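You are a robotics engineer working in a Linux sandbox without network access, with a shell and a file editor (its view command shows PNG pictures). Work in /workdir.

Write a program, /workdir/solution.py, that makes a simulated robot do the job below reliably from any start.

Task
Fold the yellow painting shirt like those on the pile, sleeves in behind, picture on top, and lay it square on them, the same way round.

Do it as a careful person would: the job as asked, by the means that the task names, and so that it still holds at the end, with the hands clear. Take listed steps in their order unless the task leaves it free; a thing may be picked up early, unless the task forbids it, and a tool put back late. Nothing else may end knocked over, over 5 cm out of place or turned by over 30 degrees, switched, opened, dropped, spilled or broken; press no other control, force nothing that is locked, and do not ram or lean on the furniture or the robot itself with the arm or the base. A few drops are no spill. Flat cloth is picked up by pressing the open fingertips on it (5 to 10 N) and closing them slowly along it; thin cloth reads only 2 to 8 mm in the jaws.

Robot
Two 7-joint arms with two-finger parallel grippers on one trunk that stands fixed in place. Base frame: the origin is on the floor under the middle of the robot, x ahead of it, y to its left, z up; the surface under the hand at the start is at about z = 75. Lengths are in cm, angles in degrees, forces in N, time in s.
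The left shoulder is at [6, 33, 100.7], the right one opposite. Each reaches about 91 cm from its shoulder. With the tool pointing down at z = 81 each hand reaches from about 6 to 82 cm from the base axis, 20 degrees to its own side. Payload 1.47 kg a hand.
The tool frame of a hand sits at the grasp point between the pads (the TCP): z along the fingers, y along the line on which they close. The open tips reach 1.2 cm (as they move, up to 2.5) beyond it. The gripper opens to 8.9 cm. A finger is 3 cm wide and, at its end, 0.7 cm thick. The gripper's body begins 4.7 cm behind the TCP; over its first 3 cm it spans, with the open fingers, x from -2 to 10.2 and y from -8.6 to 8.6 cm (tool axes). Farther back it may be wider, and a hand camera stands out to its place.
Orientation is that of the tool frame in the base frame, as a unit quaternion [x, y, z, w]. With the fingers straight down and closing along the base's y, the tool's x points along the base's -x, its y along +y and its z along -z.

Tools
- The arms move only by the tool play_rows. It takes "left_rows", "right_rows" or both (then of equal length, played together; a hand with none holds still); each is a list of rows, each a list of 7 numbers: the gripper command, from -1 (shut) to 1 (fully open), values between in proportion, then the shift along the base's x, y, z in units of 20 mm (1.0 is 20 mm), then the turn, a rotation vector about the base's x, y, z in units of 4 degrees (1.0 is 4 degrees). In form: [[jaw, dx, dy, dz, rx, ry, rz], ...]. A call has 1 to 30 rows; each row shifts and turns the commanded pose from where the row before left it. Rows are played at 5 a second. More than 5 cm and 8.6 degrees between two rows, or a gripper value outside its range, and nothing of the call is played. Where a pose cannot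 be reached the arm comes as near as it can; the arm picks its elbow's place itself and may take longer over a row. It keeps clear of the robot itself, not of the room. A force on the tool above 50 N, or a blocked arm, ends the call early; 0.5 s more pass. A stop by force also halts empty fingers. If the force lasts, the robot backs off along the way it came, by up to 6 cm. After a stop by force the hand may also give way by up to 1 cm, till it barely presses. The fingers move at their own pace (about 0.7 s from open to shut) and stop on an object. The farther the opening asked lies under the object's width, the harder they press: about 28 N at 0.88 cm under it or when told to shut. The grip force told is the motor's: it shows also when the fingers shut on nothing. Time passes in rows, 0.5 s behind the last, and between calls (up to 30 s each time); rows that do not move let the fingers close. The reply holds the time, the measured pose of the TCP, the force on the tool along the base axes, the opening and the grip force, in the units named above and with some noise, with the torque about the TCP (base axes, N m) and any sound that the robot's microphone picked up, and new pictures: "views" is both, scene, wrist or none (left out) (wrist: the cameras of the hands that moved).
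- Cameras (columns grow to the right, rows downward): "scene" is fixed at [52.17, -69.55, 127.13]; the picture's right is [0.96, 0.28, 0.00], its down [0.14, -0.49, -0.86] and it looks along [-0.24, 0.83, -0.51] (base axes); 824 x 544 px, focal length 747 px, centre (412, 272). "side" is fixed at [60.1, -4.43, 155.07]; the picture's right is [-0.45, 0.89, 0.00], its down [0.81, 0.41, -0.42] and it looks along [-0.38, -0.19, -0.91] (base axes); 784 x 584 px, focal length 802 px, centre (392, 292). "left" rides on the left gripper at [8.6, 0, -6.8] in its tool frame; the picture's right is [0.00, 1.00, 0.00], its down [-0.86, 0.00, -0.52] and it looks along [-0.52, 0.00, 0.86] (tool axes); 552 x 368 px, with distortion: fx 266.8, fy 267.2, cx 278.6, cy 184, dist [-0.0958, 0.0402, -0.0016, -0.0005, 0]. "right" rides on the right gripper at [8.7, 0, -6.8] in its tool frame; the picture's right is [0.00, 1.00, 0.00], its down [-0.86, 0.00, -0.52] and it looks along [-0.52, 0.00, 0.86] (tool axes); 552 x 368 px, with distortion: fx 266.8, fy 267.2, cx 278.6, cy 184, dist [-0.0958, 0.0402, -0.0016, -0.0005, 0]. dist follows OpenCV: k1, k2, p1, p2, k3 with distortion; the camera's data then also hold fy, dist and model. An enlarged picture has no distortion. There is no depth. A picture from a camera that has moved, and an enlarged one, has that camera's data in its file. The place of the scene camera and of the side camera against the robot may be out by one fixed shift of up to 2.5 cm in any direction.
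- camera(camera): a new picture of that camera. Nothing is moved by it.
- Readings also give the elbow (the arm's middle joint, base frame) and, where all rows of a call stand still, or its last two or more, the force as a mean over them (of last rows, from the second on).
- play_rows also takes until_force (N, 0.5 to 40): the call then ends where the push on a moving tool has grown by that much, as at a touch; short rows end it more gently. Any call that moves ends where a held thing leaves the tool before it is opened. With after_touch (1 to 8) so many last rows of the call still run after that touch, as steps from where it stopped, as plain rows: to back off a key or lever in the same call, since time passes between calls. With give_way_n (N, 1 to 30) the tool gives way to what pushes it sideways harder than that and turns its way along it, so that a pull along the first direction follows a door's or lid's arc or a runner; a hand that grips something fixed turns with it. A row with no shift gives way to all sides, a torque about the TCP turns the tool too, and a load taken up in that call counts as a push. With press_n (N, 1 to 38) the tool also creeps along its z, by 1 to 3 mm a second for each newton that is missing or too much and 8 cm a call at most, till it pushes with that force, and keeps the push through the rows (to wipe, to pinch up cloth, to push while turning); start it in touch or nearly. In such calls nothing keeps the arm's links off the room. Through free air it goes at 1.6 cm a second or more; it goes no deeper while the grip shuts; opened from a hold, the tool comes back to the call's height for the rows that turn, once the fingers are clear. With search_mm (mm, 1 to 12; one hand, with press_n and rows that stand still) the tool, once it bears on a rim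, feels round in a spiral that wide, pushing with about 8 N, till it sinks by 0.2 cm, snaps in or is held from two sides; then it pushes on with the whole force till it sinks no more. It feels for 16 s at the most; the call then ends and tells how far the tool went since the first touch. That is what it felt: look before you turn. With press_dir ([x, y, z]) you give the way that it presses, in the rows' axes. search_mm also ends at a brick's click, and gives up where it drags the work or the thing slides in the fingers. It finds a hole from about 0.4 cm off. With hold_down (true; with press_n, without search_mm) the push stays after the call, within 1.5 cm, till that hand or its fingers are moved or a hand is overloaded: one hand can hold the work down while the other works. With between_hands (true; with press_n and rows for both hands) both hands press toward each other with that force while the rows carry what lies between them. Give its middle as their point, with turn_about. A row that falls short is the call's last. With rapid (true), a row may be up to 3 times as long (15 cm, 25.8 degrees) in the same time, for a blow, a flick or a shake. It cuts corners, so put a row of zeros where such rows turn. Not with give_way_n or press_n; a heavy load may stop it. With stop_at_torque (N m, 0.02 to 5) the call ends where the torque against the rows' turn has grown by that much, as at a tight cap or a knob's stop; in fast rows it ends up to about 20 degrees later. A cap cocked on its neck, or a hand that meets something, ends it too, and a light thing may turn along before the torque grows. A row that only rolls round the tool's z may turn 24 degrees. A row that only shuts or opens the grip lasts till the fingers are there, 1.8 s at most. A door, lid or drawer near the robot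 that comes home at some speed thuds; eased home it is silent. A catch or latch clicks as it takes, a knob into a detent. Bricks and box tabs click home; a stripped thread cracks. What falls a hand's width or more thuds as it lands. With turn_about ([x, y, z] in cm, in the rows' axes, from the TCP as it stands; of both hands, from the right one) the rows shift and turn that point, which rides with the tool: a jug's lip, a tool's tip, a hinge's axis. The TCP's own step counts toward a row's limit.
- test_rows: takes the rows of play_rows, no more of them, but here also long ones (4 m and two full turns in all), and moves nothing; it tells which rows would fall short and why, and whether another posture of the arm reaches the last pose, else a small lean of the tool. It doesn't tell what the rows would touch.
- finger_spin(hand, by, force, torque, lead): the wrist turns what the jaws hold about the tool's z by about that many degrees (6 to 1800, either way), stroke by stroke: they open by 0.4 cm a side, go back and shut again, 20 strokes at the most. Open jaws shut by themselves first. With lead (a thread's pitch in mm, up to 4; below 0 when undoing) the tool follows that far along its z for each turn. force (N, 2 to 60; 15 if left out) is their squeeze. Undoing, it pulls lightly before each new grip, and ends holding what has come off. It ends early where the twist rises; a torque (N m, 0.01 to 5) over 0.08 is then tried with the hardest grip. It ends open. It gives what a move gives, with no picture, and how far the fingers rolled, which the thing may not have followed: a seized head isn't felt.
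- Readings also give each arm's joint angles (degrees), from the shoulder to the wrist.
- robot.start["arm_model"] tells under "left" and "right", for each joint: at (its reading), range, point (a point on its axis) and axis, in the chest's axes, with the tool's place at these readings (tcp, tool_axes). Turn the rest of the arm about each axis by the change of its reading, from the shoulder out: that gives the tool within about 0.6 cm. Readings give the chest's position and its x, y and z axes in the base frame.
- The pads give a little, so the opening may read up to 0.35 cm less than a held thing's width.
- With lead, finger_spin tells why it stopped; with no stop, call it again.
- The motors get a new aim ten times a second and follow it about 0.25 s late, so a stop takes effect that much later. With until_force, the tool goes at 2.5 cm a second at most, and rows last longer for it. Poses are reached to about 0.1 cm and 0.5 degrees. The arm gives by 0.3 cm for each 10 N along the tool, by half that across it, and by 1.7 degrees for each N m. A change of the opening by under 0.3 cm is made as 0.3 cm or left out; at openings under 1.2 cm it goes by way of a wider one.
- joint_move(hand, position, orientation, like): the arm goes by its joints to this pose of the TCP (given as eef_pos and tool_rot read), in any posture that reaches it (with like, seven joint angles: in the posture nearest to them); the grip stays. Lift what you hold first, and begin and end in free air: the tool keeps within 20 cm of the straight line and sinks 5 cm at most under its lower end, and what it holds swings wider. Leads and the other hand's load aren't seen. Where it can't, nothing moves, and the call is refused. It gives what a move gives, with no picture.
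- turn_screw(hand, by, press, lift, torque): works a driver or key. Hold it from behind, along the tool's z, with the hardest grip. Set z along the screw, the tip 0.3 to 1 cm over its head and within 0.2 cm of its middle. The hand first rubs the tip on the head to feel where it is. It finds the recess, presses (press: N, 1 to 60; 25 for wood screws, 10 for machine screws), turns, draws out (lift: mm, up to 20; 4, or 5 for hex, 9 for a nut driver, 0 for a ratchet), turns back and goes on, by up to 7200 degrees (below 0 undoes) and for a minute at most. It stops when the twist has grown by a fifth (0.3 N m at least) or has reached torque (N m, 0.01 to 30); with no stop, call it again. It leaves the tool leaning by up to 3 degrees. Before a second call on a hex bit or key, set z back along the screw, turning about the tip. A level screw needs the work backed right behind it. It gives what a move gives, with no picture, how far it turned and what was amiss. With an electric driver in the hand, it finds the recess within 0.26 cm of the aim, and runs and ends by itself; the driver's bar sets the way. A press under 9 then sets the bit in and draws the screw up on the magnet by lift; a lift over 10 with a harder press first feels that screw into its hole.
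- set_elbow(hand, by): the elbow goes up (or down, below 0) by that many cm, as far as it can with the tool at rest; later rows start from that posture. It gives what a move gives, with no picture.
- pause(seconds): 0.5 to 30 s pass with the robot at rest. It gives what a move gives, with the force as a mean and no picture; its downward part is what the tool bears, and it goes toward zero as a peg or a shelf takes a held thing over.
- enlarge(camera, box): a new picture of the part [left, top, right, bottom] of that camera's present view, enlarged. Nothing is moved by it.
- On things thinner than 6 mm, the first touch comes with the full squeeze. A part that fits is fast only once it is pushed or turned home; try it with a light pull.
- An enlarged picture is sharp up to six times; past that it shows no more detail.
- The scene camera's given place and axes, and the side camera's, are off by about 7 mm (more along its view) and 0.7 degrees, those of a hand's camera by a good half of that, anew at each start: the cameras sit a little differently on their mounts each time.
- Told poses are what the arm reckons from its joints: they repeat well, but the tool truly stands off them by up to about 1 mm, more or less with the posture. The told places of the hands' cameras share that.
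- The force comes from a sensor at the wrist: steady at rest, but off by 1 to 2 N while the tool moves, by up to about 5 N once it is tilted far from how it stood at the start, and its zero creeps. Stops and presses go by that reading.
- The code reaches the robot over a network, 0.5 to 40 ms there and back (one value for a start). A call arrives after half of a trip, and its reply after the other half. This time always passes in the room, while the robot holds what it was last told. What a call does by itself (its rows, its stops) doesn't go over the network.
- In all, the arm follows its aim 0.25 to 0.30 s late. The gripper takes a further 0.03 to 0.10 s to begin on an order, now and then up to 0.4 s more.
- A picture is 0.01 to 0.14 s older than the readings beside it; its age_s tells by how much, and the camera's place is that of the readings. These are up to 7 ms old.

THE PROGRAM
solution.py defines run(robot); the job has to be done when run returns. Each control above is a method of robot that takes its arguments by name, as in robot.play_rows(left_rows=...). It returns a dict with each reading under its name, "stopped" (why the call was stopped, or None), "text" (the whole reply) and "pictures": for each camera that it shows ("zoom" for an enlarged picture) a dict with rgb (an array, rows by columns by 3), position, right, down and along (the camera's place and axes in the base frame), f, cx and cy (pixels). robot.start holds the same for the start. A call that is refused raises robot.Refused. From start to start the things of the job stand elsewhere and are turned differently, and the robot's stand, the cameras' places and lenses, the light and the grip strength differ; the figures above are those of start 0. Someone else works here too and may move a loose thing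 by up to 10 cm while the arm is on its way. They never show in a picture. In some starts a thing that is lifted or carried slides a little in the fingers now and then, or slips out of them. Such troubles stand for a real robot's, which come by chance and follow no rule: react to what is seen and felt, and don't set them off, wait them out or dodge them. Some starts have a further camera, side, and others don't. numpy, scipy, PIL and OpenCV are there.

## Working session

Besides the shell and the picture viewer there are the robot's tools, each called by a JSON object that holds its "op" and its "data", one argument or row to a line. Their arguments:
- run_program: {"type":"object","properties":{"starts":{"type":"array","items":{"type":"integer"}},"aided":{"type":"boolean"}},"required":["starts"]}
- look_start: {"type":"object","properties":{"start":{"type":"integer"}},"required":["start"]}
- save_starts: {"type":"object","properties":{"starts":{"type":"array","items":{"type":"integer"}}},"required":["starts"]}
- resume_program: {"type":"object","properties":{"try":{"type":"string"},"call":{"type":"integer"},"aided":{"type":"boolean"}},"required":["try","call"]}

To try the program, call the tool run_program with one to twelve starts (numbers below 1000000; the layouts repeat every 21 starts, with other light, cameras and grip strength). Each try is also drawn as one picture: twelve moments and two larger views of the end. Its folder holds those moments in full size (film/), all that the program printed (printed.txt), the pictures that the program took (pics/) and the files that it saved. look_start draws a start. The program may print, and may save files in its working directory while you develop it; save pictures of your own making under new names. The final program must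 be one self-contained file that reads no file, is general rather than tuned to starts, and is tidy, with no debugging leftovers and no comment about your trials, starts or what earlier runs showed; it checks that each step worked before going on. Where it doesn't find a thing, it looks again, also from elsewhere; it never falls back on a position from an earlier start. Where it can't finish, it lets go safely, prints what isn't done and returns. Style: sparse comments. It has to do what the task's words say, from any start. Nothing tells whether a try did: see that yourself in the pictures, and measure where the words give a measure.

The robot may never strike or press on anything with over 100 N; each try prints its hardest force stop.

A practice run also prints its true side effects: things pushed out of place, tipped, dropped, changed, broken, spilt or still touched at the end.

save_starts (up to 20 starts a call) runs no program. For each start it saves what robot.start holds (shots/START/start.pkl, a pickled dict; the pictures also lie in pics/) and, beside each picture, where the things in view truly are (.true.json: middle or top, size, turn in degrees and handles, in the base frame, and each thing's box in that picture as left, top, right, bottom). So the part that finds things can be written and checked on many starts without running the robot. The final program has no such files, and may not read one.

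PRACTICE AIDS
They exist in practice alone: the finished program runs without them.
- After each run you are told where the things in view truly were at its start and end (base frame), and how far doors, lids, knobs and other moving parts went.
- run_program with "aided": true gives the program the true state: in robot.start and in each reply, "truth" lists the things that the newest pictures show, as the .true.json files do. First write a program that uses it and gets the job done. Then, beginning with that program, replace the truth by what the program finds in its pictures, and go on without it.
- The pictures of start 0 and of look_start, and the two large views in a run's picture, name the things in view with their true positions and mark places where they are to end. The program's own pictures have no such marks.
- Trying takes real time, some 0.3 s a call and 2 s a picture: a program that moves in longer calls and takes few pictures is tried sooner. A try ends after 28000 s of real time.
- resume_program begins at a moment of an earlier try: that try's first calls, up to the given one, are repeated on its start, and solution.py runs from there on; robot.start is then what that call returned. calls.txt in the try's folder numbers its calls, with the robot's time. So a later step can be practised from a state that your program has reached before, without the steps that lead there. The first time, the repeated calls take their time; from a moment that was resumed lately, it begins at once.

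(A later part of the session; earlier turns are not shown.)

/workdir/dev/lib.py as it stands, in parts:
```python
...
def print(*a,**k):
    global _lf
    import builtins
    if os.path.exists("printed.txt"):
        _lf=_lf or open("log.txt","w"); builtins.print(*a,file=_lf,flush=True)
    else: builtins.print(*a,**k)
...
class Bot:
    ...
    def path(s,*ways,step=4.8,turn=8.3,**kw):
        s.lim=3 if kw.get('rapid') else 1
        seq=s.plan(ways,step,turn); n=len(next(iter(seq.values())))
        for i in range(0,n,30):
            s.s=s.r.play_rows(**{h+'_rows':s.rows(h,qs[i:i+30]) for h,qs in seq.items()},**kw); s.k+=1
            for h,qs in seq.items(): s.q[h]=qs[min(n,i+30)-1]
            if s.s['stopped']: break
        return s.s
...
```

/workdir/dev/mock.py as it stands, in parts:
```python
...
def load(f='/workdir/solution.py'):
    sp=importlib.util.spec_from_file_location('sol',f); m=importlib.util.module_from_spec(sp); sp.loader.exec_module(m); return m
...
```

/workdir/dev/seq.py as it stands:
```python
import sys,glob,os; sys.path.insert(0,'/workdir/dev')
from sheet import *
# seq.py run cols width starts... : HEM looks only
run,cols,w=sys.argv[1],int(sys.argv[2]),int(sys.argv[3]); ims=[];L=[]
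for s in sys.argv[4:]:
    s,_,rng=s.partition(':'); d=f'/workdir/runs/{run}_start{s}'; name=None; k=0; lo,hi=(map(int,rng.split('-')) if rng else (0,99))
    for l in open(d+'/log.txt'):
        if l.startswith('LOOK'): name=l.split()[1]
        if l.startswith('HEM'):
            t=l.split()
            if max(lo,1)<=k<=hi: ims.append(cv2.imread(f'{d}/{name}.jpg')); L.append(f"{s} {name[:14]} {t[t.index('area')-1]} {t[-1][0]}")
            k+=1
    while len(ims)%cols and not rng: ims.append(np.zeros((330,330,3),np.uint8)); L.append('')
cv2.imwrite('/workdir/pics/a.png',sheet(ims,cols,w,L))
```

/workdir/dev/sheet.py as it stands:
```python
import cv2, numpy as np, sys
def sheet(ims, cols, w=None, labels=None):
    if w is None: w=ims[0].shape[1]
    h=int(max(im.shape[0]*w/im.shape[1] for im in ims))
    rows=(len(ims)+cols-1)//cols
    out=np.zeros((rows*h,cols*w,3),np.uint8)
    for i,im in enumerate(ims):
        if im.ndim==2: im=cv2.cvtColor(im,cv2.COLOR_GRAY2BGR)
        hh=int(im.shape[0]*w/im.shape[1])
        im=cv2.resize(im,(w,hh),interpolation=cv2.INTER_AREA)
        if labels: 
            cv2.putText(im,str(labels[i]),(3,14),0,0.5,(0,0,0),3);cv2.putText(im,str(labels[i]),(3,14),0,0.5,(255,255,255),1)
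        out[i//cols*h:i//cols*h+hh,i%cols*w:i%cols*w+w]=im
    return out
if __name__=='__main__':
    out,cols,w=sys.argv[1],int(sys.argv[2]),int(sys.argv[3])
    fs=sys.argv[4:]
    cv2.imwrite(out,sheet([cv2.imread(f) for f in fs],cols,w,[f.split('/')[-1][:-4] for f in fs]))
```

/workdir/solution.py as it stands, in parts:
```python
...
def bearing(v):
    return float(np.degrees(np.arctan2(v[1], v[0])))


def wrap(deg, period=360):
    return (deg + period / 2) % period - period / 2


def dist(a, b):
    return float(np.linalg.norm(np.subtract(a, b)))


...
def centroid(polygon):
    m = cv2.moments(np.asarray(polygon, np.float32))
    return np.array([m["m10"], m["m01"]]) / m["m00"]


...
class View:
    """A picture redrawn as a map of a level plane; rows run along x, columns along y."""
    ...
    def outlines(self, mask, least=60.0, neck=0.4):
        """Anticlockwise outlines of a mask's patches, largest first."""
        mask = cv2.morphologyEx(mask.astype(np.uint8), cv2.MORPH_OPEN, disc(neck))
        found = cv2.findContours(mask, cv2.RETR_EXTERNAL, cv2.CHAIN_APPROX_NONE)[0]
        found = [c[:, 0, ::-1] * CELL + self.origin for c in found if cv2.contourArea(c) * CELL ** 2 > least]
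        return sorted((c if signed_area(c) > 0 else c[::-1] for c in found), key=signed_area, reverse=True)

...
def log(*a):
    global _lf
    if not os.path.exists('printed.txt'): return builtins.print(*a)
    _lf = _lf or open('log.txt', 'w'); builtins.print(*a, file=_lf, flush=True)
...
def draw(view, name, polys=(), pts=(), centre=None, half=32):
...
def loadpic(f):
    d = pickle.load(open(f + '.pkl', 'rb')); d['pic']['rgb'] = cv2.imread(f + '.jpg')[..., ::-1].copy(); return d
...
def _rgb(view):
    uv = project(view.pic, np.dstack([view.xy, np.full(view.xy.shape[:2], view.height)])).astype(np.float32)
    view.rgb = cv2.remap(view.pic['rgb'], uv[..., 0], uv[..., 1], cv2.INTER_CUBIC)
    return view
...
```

View /workdir/pics/a.png

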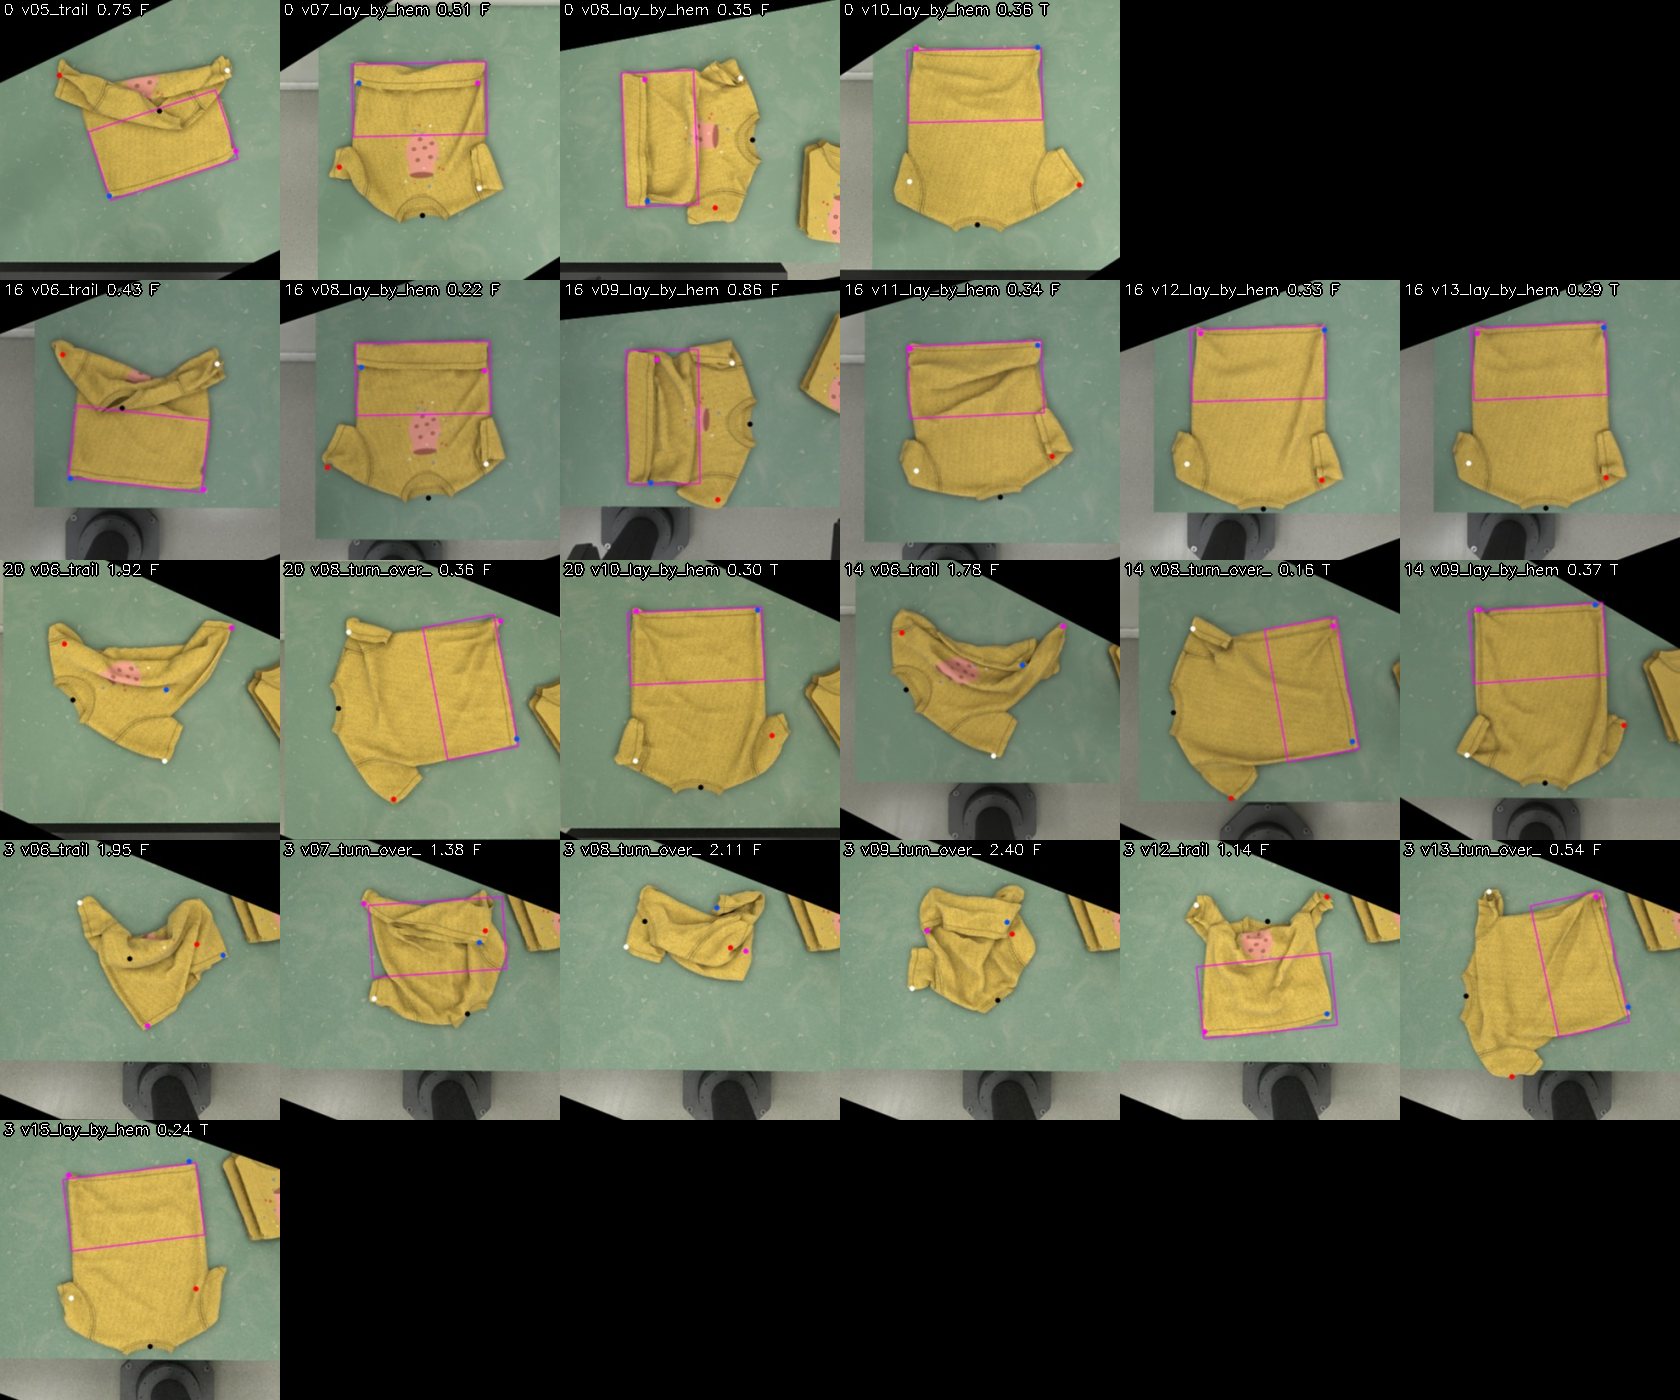

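```bash
cd /workdir; cat > dev/fin.py <<'E'
import sys,glob,os; sys.path.insert(0,'/workdir/dev')
from sheet import *
run,cols,w=sys.argv[1],int(sys.argv[2]),int(sys.argv[3]); ims=[];L=[]
for s in sys.argv[4:]:
    d=glob.glob(f'/workdir/runs/{run}_start{s}')+glob.glob(f'/workdir/runs/{run}_start{s}_*'); d=d[0]
    fs=sorted(glob.glob(d+'/v*.jpg')); k=[i for i,f in enumerate(fs) if 'fold' in f or 'transfer' in f]
    if not k: continue
    fs=fs[k[0]:]; nm=lambda f:os.path.basename(f)[4:-4]
    for f in fs: ims.append(cv2.imread(f)); L.append(s+' '+os.path.basename(f)[:-4])
cv2.imwrite('/workdir/pics/a.png',sheet(ims,cols,w,L))
E
python3 dev/fin.py 021 7 240 0 20 3 14 16; grep -h STRIP runs/021_start{0,20,3,14,16}/log.txt; grep -hE "^<< find_(folded|pile)|>> push" runs/021_start{0,20,16}/log.txt | cut -c1-200
```

```text
STRIP 2:-8.2/8.5 6:-8.2/8.8 10:-8.1/8.7 14:-8.0/9.0 18:-7.9/9.3 22:-7.8/9.6 26:-7.3/9.6 30:-7.2/9.7 34:-7.0/9.8 38:-7.1/9.9 u -0.4 43.2
STRIP 2:-8.1/7.6 6:-8.0/8.0 10:-8.2/8.2 14:-8.4/8.3 18:-8.6/8.3 22:-8.5/8.3 26:-8.3/8.3 30:-8.5/8.3 34:-8.7/8.2 38:-8.8/8.0 u -1.1 42.6
STRIP 2:-4.9/10.2 6:-5.0/10.5 10:-6.1/9.7 14:-7.2/8.9 18:-7.5/7.8 22:-7.7/7.4 26:-7.8/7.9 30:-7.9/8.2 34:-8.2/8.7 38:-8.5/8.5 u -1.0 42.5
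STRIP 2:-5.6/8.6 6:-5.5/8.9 10:-6.0/9.5 14:-6.4/9.7 18:-6.9/9.4 22:-7.6/9.7 26:-7.9/9.8 30:-7.7/9.6 34:-7.5/9.5 38:-6.9/9.4 u -0.8 42.4
STRIP 2:-5.4/9.5 6:-6.3/9.7 10:-6.9/9.3 14:-7.1/8.8 18:-7.3/8.6 22:-7.7/8.4 26:-8.2/8.2 30:-8.8/8.2 34:-9.0/8.1 38:-8.6/8.1 u -0.0 42.0
<< find_pile True F([ 35.8 -58.3],-4,[22. 18.]) [([36.0, -58.2, 78.1], -5.0), ([37.0, -58.3, 76.0], -8.0)]
<< find_folded F([62.2 -3.5],4,[21.9 18.3]) F([ 35.8 -58.3],-4,[22. 18.]) []
<< find_pile True F([ 35.8 -58.3],-5,[22. 18.]) [([36.0, -58.2, 78.1], -5.0), ([37.0, -58.3, 76.0], -8.0)]
>> push call 99 ((90,17,12))
<< find_pile True F([ 35.1 -41.8],11,[22.  17.9]) [([35.2, -41.5, 78.1], 10.0), ([36.4, -40.7, 76.0], 8.0)]
<< find_folded F([62.2 -3.6],4,[22.  18.3]) F([ 35.1 -41.8],11,[22.  17.9]) []
<< find_pile True F([ 35.7 -41.8],11,[22.2 19.4]) [([35.2, -41.5, 78.1], 10.0), ([36.4, -40.7, 76.0], 8.0)]
>> push call 116 (None,2.0)
>> push call 116 (None,2.0)
>> push call 116 (None,2.0)
<< find_pile True F([ 46.3 -21.9],32,[21.3 17.6]) [([46.5, -22.1, 78.1], 31.0), ([47.0, -21.6, 76.0], 29.0)]
>> push call 8 ((-90,2,0))
<< find_pile True F([ 47.7 -23.8],32,[21.4 17.6]) [([47.8, -24.1, 78.1], 32.0), ([48.3, -23.6, 76.0], 29.0)]
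<< find_folded F([61.3 14.1],6,[20.6 18.2]) F([ 47.7 -23.8],32,[21.4 17.6]) [([47.8, -24.1, 78.1], 32.0), ([48.3, -23.6, 76.0], 29.0)]
<< find_pile True F([ 47.8 -23.7],32,[21.6 17.6]) [([47.8, -24.1, 78.1], 32.0), ([48.3, -23.6, 76.0], 29.0)]
>> push call 97 (None)
<< find_pile True F([ 48.5 -23.4],28,[22.5 19.7]) [([47.7, -24.1, 78.1], 32.0), ([48.3, -23.6, 76.0], 29.0)]
>> push call 106 ((90,2,4),2.0)
<< find_pile True F([ 47.9 -22.2],30,[22.5 19.8]) [([47.2, -23.0, 78.1], 34.0), ([47.7, -22.6, 76.0], 32.0)]
<< find_pile True F([ 67.4 -63.6],-27,[21.6 17.8]) [([67.0, -63.3, 78.1], -26.0), ([67.9, -62.9, 76.0], -29.0)]
<< find_folded F([ 63.9 -15.7],5,[20.1 18.2]) F([ 67.4 -63.6],-27,[21.6 17.8]) []
<< find_pile True F([ 67.4 -63.5],-27,[21.5 17.8]) [([67.0, -63.3, 78.1], -26.0), ([67.9, -62.9, 76.0], -29.0)]
>> push call 126 ((90,44,60))
<< find_pile True F([ 64.6 -21.7],36,[21.5 17.8]) [([64.3, -21.7, 78.1], 36.0), ([64.8, -21.4, 76.0], 35.0)]
<< find_folded F([46.2 -1.5],-1,[20.7 20.4]) F([ 64.6 -21.7],36,[21.5 17.8]) []
<< find_pile True F([ 64.2 -21.6],29,[21.8 20.4]) [([64.3, -21.7, 78.1], 36.0), ([64.8, -21.4, 76.0], 35.0)]
>> push call 150 ((-90,43,-48),2.0)
```

View /workdir/pics/a.png

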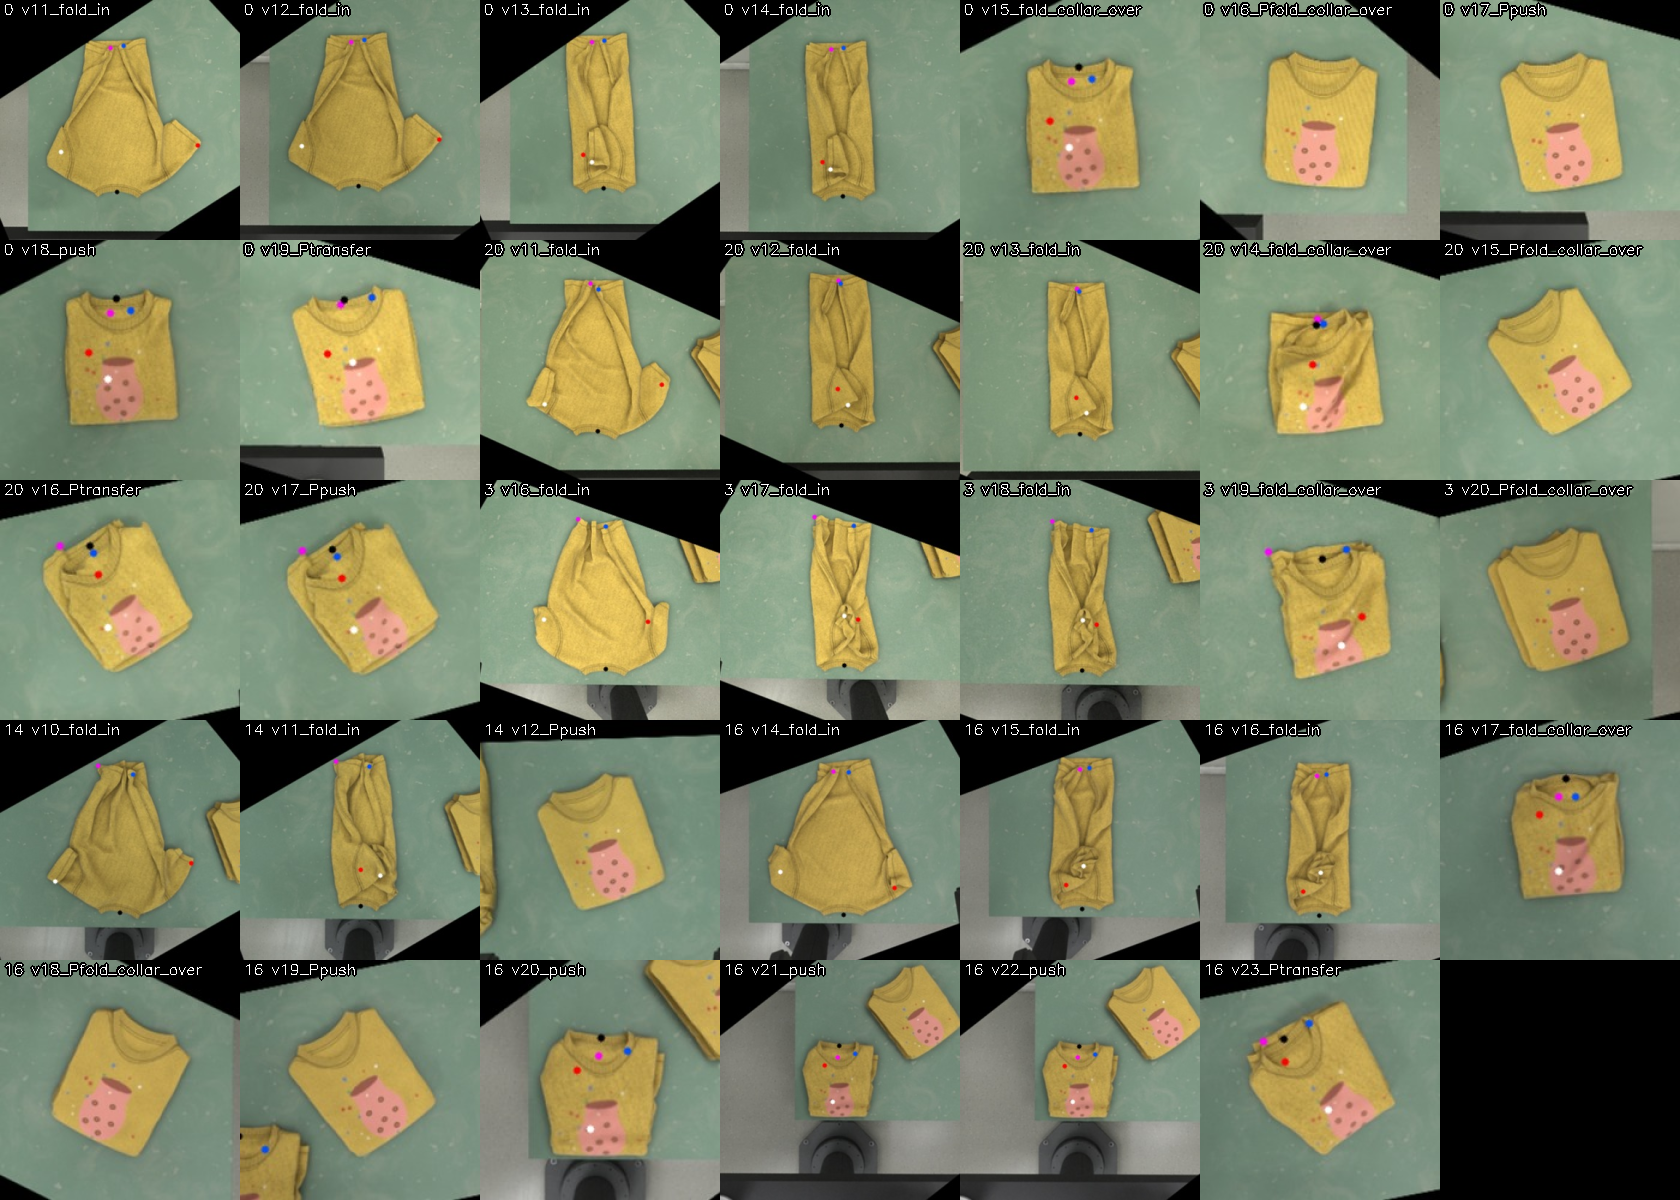

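```bash
cd /workdir; for s in 3 14 16; do echo == $s; sed -n '/>> fold_sides/,/>> find_folded/p' runs/021_start$s/log.txt | grep -E "pinch|haul|TROUB|fold_in" | grep -v LOOK | cut -c1-215 | head -26; done; python3 - <<'E'
import json,glob
for n in range(21):
    S=set()
    for f in glob.glob(f'/workdir/shots/{n}/pics/*.true.json'):
        for t in json.load(open(f))['things']:
            if t['name'].startswith('folded'): S.add(tuple(t['size']))
    print(n,S,end='; ')
E
```

```text
== 3
>> fold_in call 108 (F([78.  17.2],187,[0. 0.]),[ 3.4 12.9],1,8.4,1.1)
>> pinch call 108 ((19.8,{left:{p:[77.   4.  75.6],az:7.0,lean:[21.8  2.7]}},{left:([76.2  3.9],[-0.1  1. ])}))
#110 pinch t=254.0(+2.0,3r) R=1076 |l [76.3  1.8 78.2] e=0.2 F[0.  0.4 0.3] w=4.15 J[21,64,10,56,-29,46,50] 
#111 pinch t=256.0(+2.0,7r) R=1084 |l [76.4  3.7 78.1] e=0.5 F[-0.9 -1.4  5.9] w=0.29 J[19,61,10,61,-30,42,49] 
#112 haul t=257.9(+1.9,7r) R=1092 |l [74.2 12.9 78.2] e=0.2 F[-0.4 -1.2  4.6] w=0.29 J[11,48,9,84,-31,30,47] 
>> fold_in call 113 (F([78.  17.2],187,[0. 0.]),[  2.4 -11.9],-1,8.4,1.1)
>> pinch call 113 ((1.6,{left:{p:[74.2 28.6 75. ],az:7.0,lean:[0. 0.]}},{left:([74.2 28.6],[ 0.1 -1. ])}))
#115 pinch t=263.6(+2.0,3r) R=1107 |l [74.1 30.8 78.1] e=0.3 F[-0.1 -0.1  0.1] w=4.21 J[-8,56,17,64,-16,62,17] 
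#116 pinch t=266.1(+2.5,7r) R=1118 |l [74.5 28.6 77.9] e=0.3 F[ 0.2 -0.7  6.2] w=0.35 J[-6,58,17,63,-16,62,18] 
#117 haul t=267.9(+1.8,6r) R=1127 |l [75.  21.8 78.2] e=0.3 F[-0.5  0.4  2.9] w=0.35 J[1,62,17,55,-16,66,23] 
>> fold_in call 120 (F([78.  17.2],187,[0. 0.]),[26.2 15.4],1,7.8,1.5)
>> pinch call 120 ((4.0,{right:{p:[53.9 -1.4 75. ],az:7.0,lean:[0. 0.]}},{right:([53.9 -1.4],[-0.1  1. ])}))
#122 pinch t=277.0(+1.2,3r) R=1141 |r [54.  -3.4 78.1] e=0.1 F[0.4 1.1 0.6] w=4.29 J[11,34,23,105,-19,44,37] 
#123 pinch t=279.0(+2.0,7r) R=1150 |r [54.  -1.3 77.8] e=0.4 F[-0.2 -0.5  6.5] w=0.43 J[13,36,23,102,-19,45,39] 
#124 haul t=281.4(+2.4,9r) R=1162 |r [49.4 13.5 78.6] e=0.4 F[-0.5  0.6  0.7] w=0.49 J[30,47,23,82,-20,55,51] 
>> fold_in call 125 (F([78.  17.2],187,[0. 0.]),[ 26.  -15.8],-1,7.8,2.3)
>> pinch call 125 ((1.7,{left:{p:[50.3 29.7 75. ],az:7.0,lean:[0. 0.]}},{left:([50.3 29.7],[ 0.1 -1. ])}))
#127 pinch t=288.6(+2.0,3r) R=1178 |l [50.  31.7 78.1] e=0.2 F[-0.1  0.2  2. ] w=4.21 J[-15,14,16,134,-7,32,14] 
#128 pinch t=290.6(+2.0,7r) R=1190 |l [50.4 29.7 78. ] e=0.1 F[-0.8  1.5  8.1] w=0.43 J[-12,15,16,134,-8,32,17] 
#129 haul t=292.9(+2.3,9r) R=1203 |l [49.7 13.4 79.5] e=0.2 F[0.1 0.5 1.3] w=0.41 J[2,19,22,126,-11,37,39] 
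>> pinch call 134 ((37.5,{right:{p:[41.1  5.9 75. ],az:-83.0,lean:[ 0. -0.]},left:{p:[39.8 18.3 75.4],az:97.0,lean:[  1.8 -14.9]}},{right:([41.1  5.9],[1.  0.1]),left:([39.8 18.9],[1.  0.1])}))
#136 pinch t=302.8(+1.9,3r) R=1226 |l [37.5 18.7 78.4] e=0.1 F[-0.1  0.   0.5] w=4.64 J[-13,-4,36,158,42,23,82] |r [38.9  5.6 78. ] e=0.1 F[-0.2  1.   0.2] w=4.61 J[13,29,38,119,-27,40,151] 
#137 pinch t=305.0(+2.2,8r) R=1238 |l [39.9 18.7 78.1] e=0.4 F[-1.5 -0.4  7.2] w=0.32 J[-14,2,34,154,36,22,84] |r [41.1  6.  77.8] e=0.3 F[-2.4  0.4  7.2] w=0.41 J[14,32,36,115,-28,42,150] 
#138 haul t=306.8(+1.8,6r) R=1248 |l [32.1 17.7 80.4] e=0.3 F[ 0.8 -0.3  0.4] w=0.23 J[-10,-16,38,161,38,36,92] |r [33.2  4.9 79.9] e=0.4 F[0.  0.7 0. ] w=0.35 J[13,20,41,128,-20,39,152] 
#139 haul t=310.7(+3.9,16r) R=1270 |l [67.5 20.  79.7] e=0.1 F[ 0.4 -0.2  0.7] w=0.23 J[-10,47,25,82,-7,57,109] |r [68.8  6.4 79.8] e=0.1 F[-0.2  1.4  0.3] w=0.41 J[18,64,28,53,-30,58,127] 
== 14
>> fold_in call 59 (F([84.2  1. ],184,[0. 0.]),[ 3.8 12.8],1,8.3,1.1)
>> pinch call 59 ((26.9,{right:{p:[ 82.4 -11.9  75.9],az:3.9,lean:[35.9  2.5]}},{right:([ 81.3 -12. ],[-0.1  1. ])}))
#61 pinch t=127.4(+1.9,3r) R=563 |r [ 81.1 -14.1  78.5] e=0.1 F[ 0.1  0.  -0.1] w=3.99 J[8,57,8,76,-41,15,42] 
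#62 pinch t=129.3(+1.9,7r) R=571 |r [ 81.5 -12.1  78.1] e=0.7 F[-0.6 -0.9  5.3] w=0.36 J[10,59,7,72,-40,16,44] 
#63 haul t=131.3(+2.0,7r) R=583 |r [79.4 -3.1 78.3] e=0.3 F[-0.4 -1.2  6.2] w=0.36 J[20,61,4,67,-40,21,51] 
>> fold_in call 64 (F([84.2  1. ],184,[0. 0.]),[  2.5 -11.5],-1,8.3,1.1)
>> pinch call 64 ((23.2,{left:{p:[81.9 12.4 75.7],az:3.9,lean:[28.9  2. ]}},{left:([80.9 12.3],[ 0.1 -1. ])}))
#66 pinch t=137.0(+1.3,3r) R=599 |l [80.5 14.4 78.2] e=0.3 F[-0.1  0.4  0.1] w=4.2 J[26,58,-15,72,3,24,22] 
#67 pinch t=138.9(+1.9,7r) R=610 |l [81.3 12.3 78. ] e=0.7 F[-1.   1.2  7.3] w=0.53 J[27,61,-16,67,3,26,24] 
#68 haul t=140.7(+1.8,6r) R=620 |l [80.2  5.8 78.3] e=0.1 F[0.3 1.2 6.4] w=0.44 J[32,64,-18,60,2,31,30] 
>> fold_in call 71 (F([84.2  1. ],184,[0. 0.]),[28.1 16.8],1,7.7,1.5)
>> pinch call 71 ((1.9,{right:{p:[ 57.3 -17.7  75. ],az:3.9,lean:[0. 0.]}},{right:([ 57.3 -17.7],[-0.1  1. ])}))
#73 pinch t=148.9(+1.2,3r) R=637 |r [ 57.4 -19.8  78.1] e=0.0 F[-0.1  0.1  0.1] w=4.16 J[2,28,13,114,-10,40,17] 
#74 pinch t=150.9(+2.0,7r) R=645 |r [ 57.5 -17.8  77.7] e=0.4 F[ 0.4 -1.1  6.5] w=0.36 J[4,29,13,113,-10,39,20] 
#75 haul t=154.2(+3.3,10r) R=660 |r [53.3  0.2 78.5] e=0.5 F[-0.1 -0.1  0.4] w=0.32 J[21,35,16,101,-13,46,39] 
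>> fold_in call 76 (F([84.2  1. ],184,[0. 0.]),[ 29.3 -17.4],-1,7.7,2.3)
>> pinch call 76 ((3.5,{left:{p:[53.8 16.4 75. ],az:3.9,lean:[0. 0.]}},{left:([53.8 16.4],[ 0.1 -1. ])}))
#78 pinch t=159.8(+1.2,3r) R=672 |l [53.6 18.5 78. ] e=0.1 F[0.2 0.  0.4] w=4.24 J[36,23,-19,122,12,37,12] 
#79 pinch t=161.8(+2.0,7r) R=682 |l [54.  16.3 77.9] e=0.3 F[-0.4  1.4  6.4] w=0.4 J[37,25,-18,120,13,37,14] 
#80 haul t=164.4(+2.6,10r) R=696 |l [52.5 -3.1 79.3] e=0.5 F[0.  0.1 0.7] w=0.4 J[48,36,-12,98,9,48,36] 
>> pinch call 83 ((37.5,{right:{p:[47.3 -8.9 75. ],az:-86.1,lean:[ 0. -0.]},left:{p:[46.5  3.2 75.4],az:93.9,lean:[  1. -15.]}},{right:([47.3 -8.9],[1.  0.1]),left:([46.5  3.8],[1.  0.1])}))
#85 pinch t=172.8(+1.1,3r) R=711 |l [44.2  3.7 78.4] e=0.1 F[0.2 0.  0.2] w=4.64 J[41,16,-5,133,33,24,100] |r [45. -9. 78.] e=0.1 F[0.  0.  1.3] w=4.64 J[21,16,10,131,-6,33,122] 
#86 pinch t=175.0(+2.2,8r) R=723 |l [46.5  3.5 78.1] e=0.4 F[-1.6 -0.1  7. ] w=0.27 J[39,20,-5,128,33,26,100] |r [47.4 -8.8 78. ] e=0.1 F[-1.9  0.6  7.5] w=0.13 J[21,20,10,126,-5,34,120] 
!! TROUBLE pinch the fingers did not catch the cloth
== 16
>> fold_in call 81 (F([ 79.2 -13.7],183,[0. 0.]),[ 3.2 12.7],1,8.4,1.1)
>> pinch call 81 ((6.0,{right:{p:[ 76.9 -26.5  75.2],az:2.6,lean:[8.  0.4]}},{right:([ 76.6 -26.6],[-0.  1.])}))
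#83 pinch t=189.7(+1.3,3r) R=836 |r [ 76.6 -28.6  77.9] e=0.3 F[ 0.4 -0.1 -0.3] w=4.25 J[-14,59,30,67,-31,53,16] 
#84 pinch t=191.6(+1.9,7r) R=845 |r [ 76.8 -26.6  77.8] e=0.3 F[ 0.3 -1.6  7.3] w=0.37 J[-12,59,29,66,-32,53,17] 
#85 haul t=193.3(+1.7,6r) R=853 |r [ 75.7 -17.7  78.1] e=0.5 F[ 0.2 -0.2  2.4] w=0.37 J[-4,60,28,64,-31,55,24] 
>> fold_in call 86 (F([ 79.2 -13.7],183,[0. 0.]),[  3.2 -11.9],-1,8.4,1.1)
>> pinch call 86 ((18.6,{right:{p:[76.2 -1.9 75.6],az:2.6,lean:[22.  1.]}},{right:([75.4 -1.9],[ 0. -1.])}))
#88 pinch t=199.2(+1.3,3r) R=866 |r [75.2 -0.1 78.5] e=0.0 F[ 0.7 -0.1 -0.5] w=4.15 J[15,63,22,60,-40,44,45] 
#89 pinch t=201.1(+1.9,7r) R=875 |r [75.7 -1.8 78.1] e=0.7 F[-0.4  0.8  5.8] w=0.43 J[13,62,22,63,-40,41,45] 
#90 haul t=202.8(+1.7,6r) R=883 |r [75.  -9.2 78.3] e=0.2 F[0.  1.5 6.6] w=0.43 J[4,54,22,77,-40,35,42] 
>> fold_in call 93 (F([ 79.2 -13.7],183,[0. 0.]),[33.5 15.7],1,7.8,1.5)
>> pinch call 93 ((0.1,{right:{p:[ 46.4 -30.9  75. ],az:2.6,lean:[0. 0.]}},{right:([ 46.4 -30.9],[-0.  1.])}))
#95 pinch t=211.6(+1.9,3r) R=903 |r [ 46.5 -33.1  78. ] e=0.1 F[0.5 0.3 0.3] w=4.25 J[-30,10,29,142,-10,29,4] 
#96 pinch t=213.6(+2.0,7r) R=912 |r [ 46.6 -31.2  77.9] e=0.3 F[ 0.7 -1.8  6.6] w=0.4 J[-28,10,29,142,-11,29,8] 
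#97 haul t=215.9(+2.3,9r) R=925 |r [ 42.9 -15.   78.6] e=0.5 F[ 0.4 -0.1  0.5] w=0.4 J[-14,11,39,141,-13,32,33] 
>> fold_in call 98 (F([ 79.2 -13.7],183,[0. 0.]),[ 28.6 -17.4],-1,7.8,2.3)
>> pinch call 98 ((5.4,{right:{p:[49.8  2.4 75. ],az:2.6,lean:[0. 0.]}},{right:([49.8  2.4],[ 0. -1.])}))
#100 pinch t=220.1(+1.1,3r) R=937 |r [49.8  4.4 78.2] e=0.1 F[ 0.6 -0.2  0.8] w=4.15 J[10,40,35,101,-30,48,57] 
#101 pinch t=222.1(+2.0,7r) R=947 |r [49.9  2.5 77.9] e=0.3 F[0.4 1.3 6.1] w=0.28 J[8,38,35,104,-30,47,56] 
#102 haul t=224.6(+2.5,10r) R=960 |r [ 48.1 -17.   79.3] e=0.4 F[0.5 0.6 0.3] w=0.28 J[-19,17,39,132,-18,36,32] 
>> pinch call 107 ((44.2,{right:{p:[ 41.2 -21.5  75. ],az:-87.4,lean:[ 0. -0.]},left:{p:[41.  -9.2 75.4],az:77.6,lean:[ -3.2 -14.6]}},{right:([ 41.2 -21.5],[1. 0.]),left:([41.1 -8.7],[1. 0.])}))
#109 pinch t=234.6(+1.9,3r) R=985 |l [39.  -8.1 78.5] e=0.2 F[ 0.1  0.3 -0.1] w=4.56 J[5,31,43,124,-17,26,135] |r [ 39.  -21.6  78. ] e=0.1 F[0.7 0.1 0. ] w=4.56 J[-70,-14,94,152,30,30,85] 
#110 pinch t=236.7(+2.1,8r) R=1001 |l [41.2 -9.  78.2] e=0.5 F[-1.7 -0.1  6.9] w=0.4 J[7,34,41,118,-18,28,134] |r [ 41.4 -21.4  77.9] e=0.1 F[-0.4  0.4  5.4] w=0.37 J[-85,-17,107,148,32,32,82] 
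#111 haul t=238.5(+1.8,6r) R=1014 |l [33.  -9.1 80.1] e=0.6 F[ 0.2 -0.1 -0.2] w=0.4 J[8,23,46,131,-12,24,138] |r [ 33.2 -21.8  80.2] e=0.2 F[ 0.5  0.2 -0.5] w=0.37 J[-36,-28,65,161,41,41,80] 
#112 haul t=242.2(+3.7,16r) R=1044 |l [69.1 -8.7 80. ] e=0.4 F[ 0.5 -0.7  1. ] w=0.4 J[13,67,35,54,-20,52,113] |r [ 70.4 -22.2  80. ] e=0.2 F[-0.3  0.7  1.2] w=0.37 J[-19,57,46,73,-42,67,117] 
0 {(18.9, 22.9, 2.1)}; 1 {(18.9, 22.9, 2.1)}; 2 {(18.9, 22.9, 2.1)}; 3 {(18.9, 22.9, 2.1)}; 4 {(18.9, 22.9, 2.1)}; 5 {(18.9, 22.9, 2.1)}; 6 {(18.9, 22.9, 2.1)}; 7 {(18.9, 22.9, 2.1)}; 8 {(18.9, 22.9, 2.1)}; 9 {(18.9, 22.9, 2.1)}; 10 {(18.9, 22.9, 2.1)}; 11 {(18.9, 22.9, 2.1)}; 12 set(); 13 {(18.9, 22.9, 2.1)}; 14 {(18.9, 22.9, 2.1)}; 15 {(18.9, 22.9, 2.1)}; 16 {(18.9, 22.9, 2.1)}; 17 {(18.9, 22.9, 2.1)}; 18 {(18.9, 22.9, 2.1)}; 19 {(18.9, 22.9, 2.1)}; 20 {(18.9, 22.9, 2.1)}; 
```

```bash
cd /workdir; python3 dev/seq.py 021 6 280 6:0-11 10:0-11 12:0-12; grep -h -B2 "TROUBLE" runs/021_start{6,8,10}/log.txt | cut -c1-250; grep -h STOP runs/021_start6/log.txt | cut -c1-300; grep -h "<< feel" runs/021*/log.txt | cut -c1-60
```

```text
>> lay call 88 ([69.6 -5.9],0,10.4,38,41)
#89 haul t=183.7(+2.6,15r) R=835 |l [ 26.3 -18.7 110.2] e=22.4 F[-4.6  1.   2.5] w=0.37 J[60,11,11,83,-7,80,13] |r [ 35.  -27.1 109.9] e=22.3 F[-1.2  3.   0.8] w=0.43 J[14,-20,-6,114,4,103,19] STOP stopped in row 11 (left hand): the force on the tool
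!! TROUBLE lay the cloth slipped from the fingers
--
>> lay call 72 ([69.  -8.9],0,36.3,38,41)
#73 haul t=159.4(+0.9,13r) R=798 |l [35.  -5.6 82.9] e=43.9 F[ 0.2  0.1 -0.3] w=0.25 J[41,14,12,124,-5,43,-2] |r [ 45.8 -40.3  83.1] e=46.4 F[-0.5 -0.5  0.3] w=3.36 J[-18,1,8,141,0,38,-30] STOP stopped in row 3 (right hand): the held thing left the t
!! TROUBLE lay the cloth slipped from the fingers
--
>> lay call 64 ([55.8 12. ],-90,25.6,32,42.0)
#65 haul t=133.9(+1.7,22r) R=606 |l [77.7 26.2 86.4] e=45.0 F[-0.2 -0.1  0. ] w=0.35 J[21,48,-24,71,21,51,-6] |r [74.2  1.6 86.5] e=65.3 F[0.2 0.1 0. ] w=0.0 J[21,55,14,59,-24,50,41] STOP stopped in row 4 (right hand): the held thing left the tool; t
!! TROUBLE lay the cloth slipped from the fingers
#7 feel_height t=10.2(+2.8,9r) R=14 |r [ 58.9 -48.5  81.6] e=3.1 F[-0.1  0.6  0.2] w=1.52 J[27,38,-50,106,36,53,-23] STOP stopped in row 7 (right hand): the force on the tool changed by as much as was asked; the 
#89 haul t=183.7(+2.6,15r) R=835 |l [ 26.3 -18.7 110.2] e=22.4 F[-4.6  1.   2.5] w=0.37 J[60,11,11,83,-7,80,13] |r [ 35.  -27.1 109.9] e=22.3 F[-1.2  3.   0.8] w=0.43 J[14,-20,-6,114,4,103,19] STOP stopped in row 11 (left hand): the force on the tool passed its limit at 55 N (the reading
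<< feel_height 78.8 F([ 35.8 -58.3],-4,[22.  17.9]) [([36.0,
<< feel_height 79.2 F([ 37.5 -41.1],21,[21.4 17.6]) [([37.6,
<< feel_height 79.2 F([ 53.2 -12.4],-26,[21.7 18. ]) [([53.3
<< feel_height 79.2 F([ 60.3 -64.1],12,[21.6 17.8]) [([60.4,
<< feel_height 79.1 F([ 62.7 -31.4],18,[21.5 17.8]) [([63.0,
<< feel_height 79.2 F([ 67.4 -63.6],-27,[21.6 17.9]) [([67.0
<< feel_height 79.2 F([ 53.2 -51.7],7,[21.4 17.7]) [([53.4, 
<< feel_height 79.1 F([ 46.3 -21.9],32,[21.4 17.7]) [([46.5,
<< feel_height 79.1 F([68.5 -5.3],34,[21.8 17.9]) [([69.0, -
<< feel_height 79.1 F([ 47.2 -56.7],7,[22.  18.1]) [([46.8, 
<< feel_height 79.1 F([ 58.9 -48.5],-9,[21.9 18. ]) [([59.0,
<< feel_height 79.2 F([ 48.4 -54.6],-5,[21.9 17.9]) [([48.8,
```

View /workdir/pics/a.png

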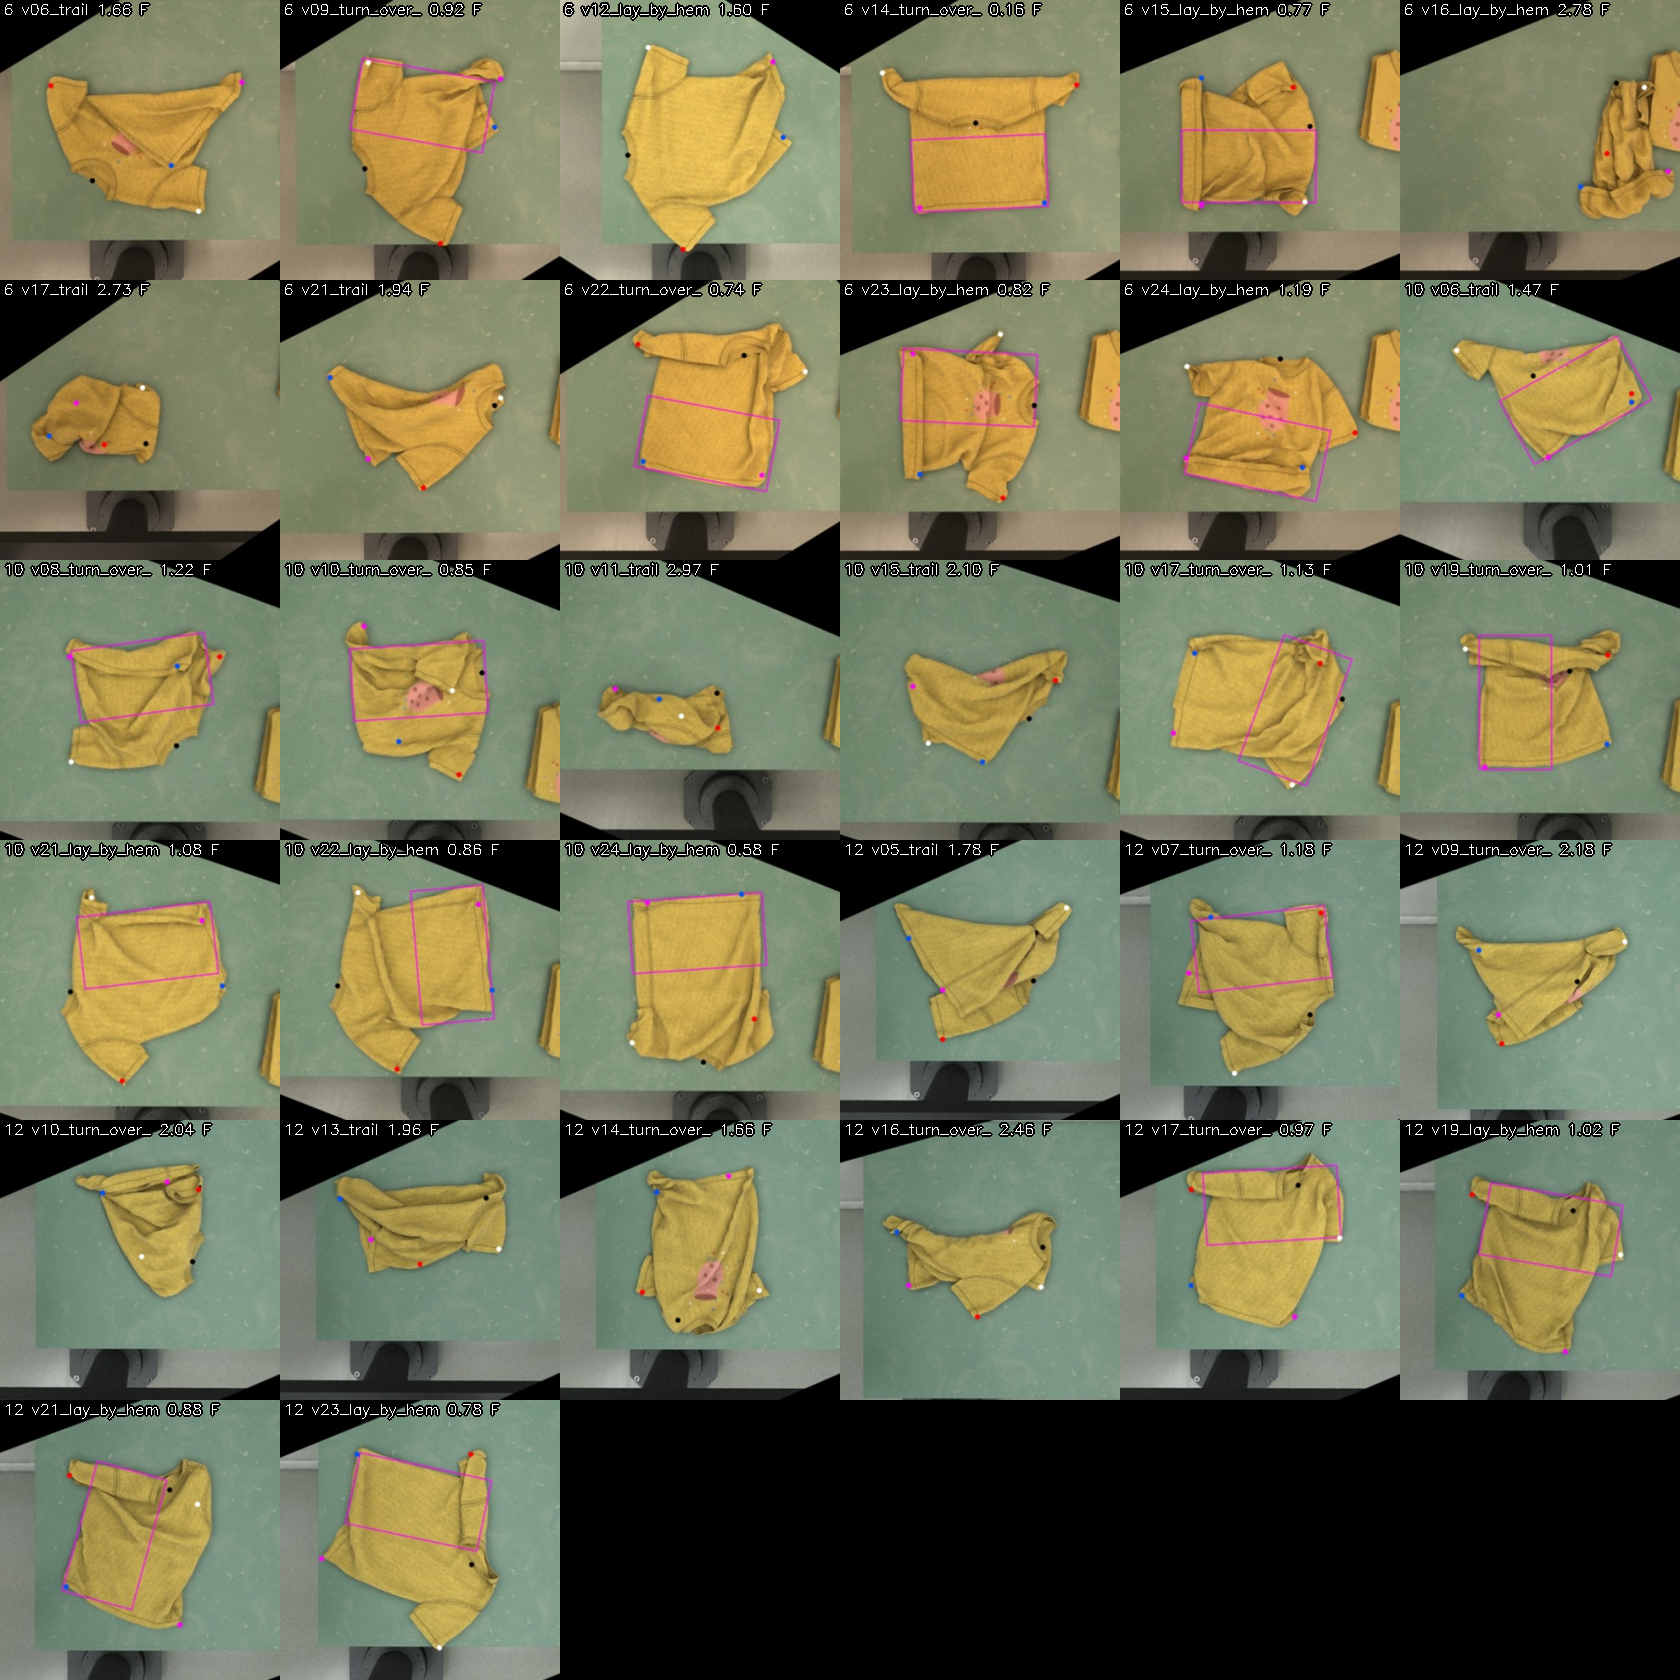

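```bash
cd /workdir; cat > dev/data.py <<'E'
import sys,glob,os,pickle,re; sys.path.insert(0,'/workdir/dev')
import importlib.util, numpy as np, cv2
from sheet import sheet
def load(f='/workdir/solution.py'):
    sp=importlib.util.spec_from_file_location('sol',f); m=importlib.util.module_from_spec(sp); sp.loader.exec_module(m); return m
m=load()
def looks(run,starts=None,tag='HEM'):
    for d in sorted(glob.glob(f'/workdir/runs/{run}_start*'),key=lambda d:int(re.search(r'start(\d+)',d)[1])):
        s=int(re.search(r'start(\d+)',d)[1])
        if starts and s not in starts: continue
        for l in open(d+'/log.txt'):
            if l.startswith('LOOK'): name,k=l.split()[1],int(l.split()[3])
            if l.startswith(tag): yield s,name,d,k
def view(d,k):
    p=m.loadpic(f'{d}/p{k:03d}'); where,level=pickle.load(open(f'{d}/w{k:03d}.pkl','rb'))
    v=m._rgb(m.View(p['pic'],where,level)); t=[x for x in (p['truth'] or []) if x['name'].startswith('yellow')]
    os_=v.outlines(v.cloth); o=min(os_,key=lambda o:m.dist(m.centroid(o),where)) if os_ else None
    return v,o,(t[0] if t else None)
E
cat > /tmp/c1.py <<'E'
from data import *
ims=[]
for s,name,d,k in looks('021'):
    if (s,name[:3]) in [(8,'v21'),(6,'v12'),(6,'v06'),(20,'v08')]:
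        v,o,t=view(d,k); ims.append(m.draw(v,None,[o],t['own_corners']+[t['neck']],m.centroid(o),30))
        a=cv2.approxPolyDP(np.float32(o),0.8,True)[:,0]; e=np.roll(a,-1,0)-a
        print(s,name,[(round(float(np.linalg.norm(x)),1),round(m.wrap(m.bearing(y)-m.bearing(x)))) for x,y in zip(e,np.roll(e,-1,0))])
cv2.imwrite('/workdir/pics/a.png',sheet(ims,4,420,['']*4))
E
PYTHONPATH=dev python3 /tmp/c1.py
```

```text
Traceback (most recent call last):
  File "/tmp/c1.py", line 1, in <module>
    from data import *
  File "/workdir/dev/data.py", line 2, in <module>
    import importlib.util, numpy as np, cv2
ModuleNotFoundError: No module named 'cv2'
```

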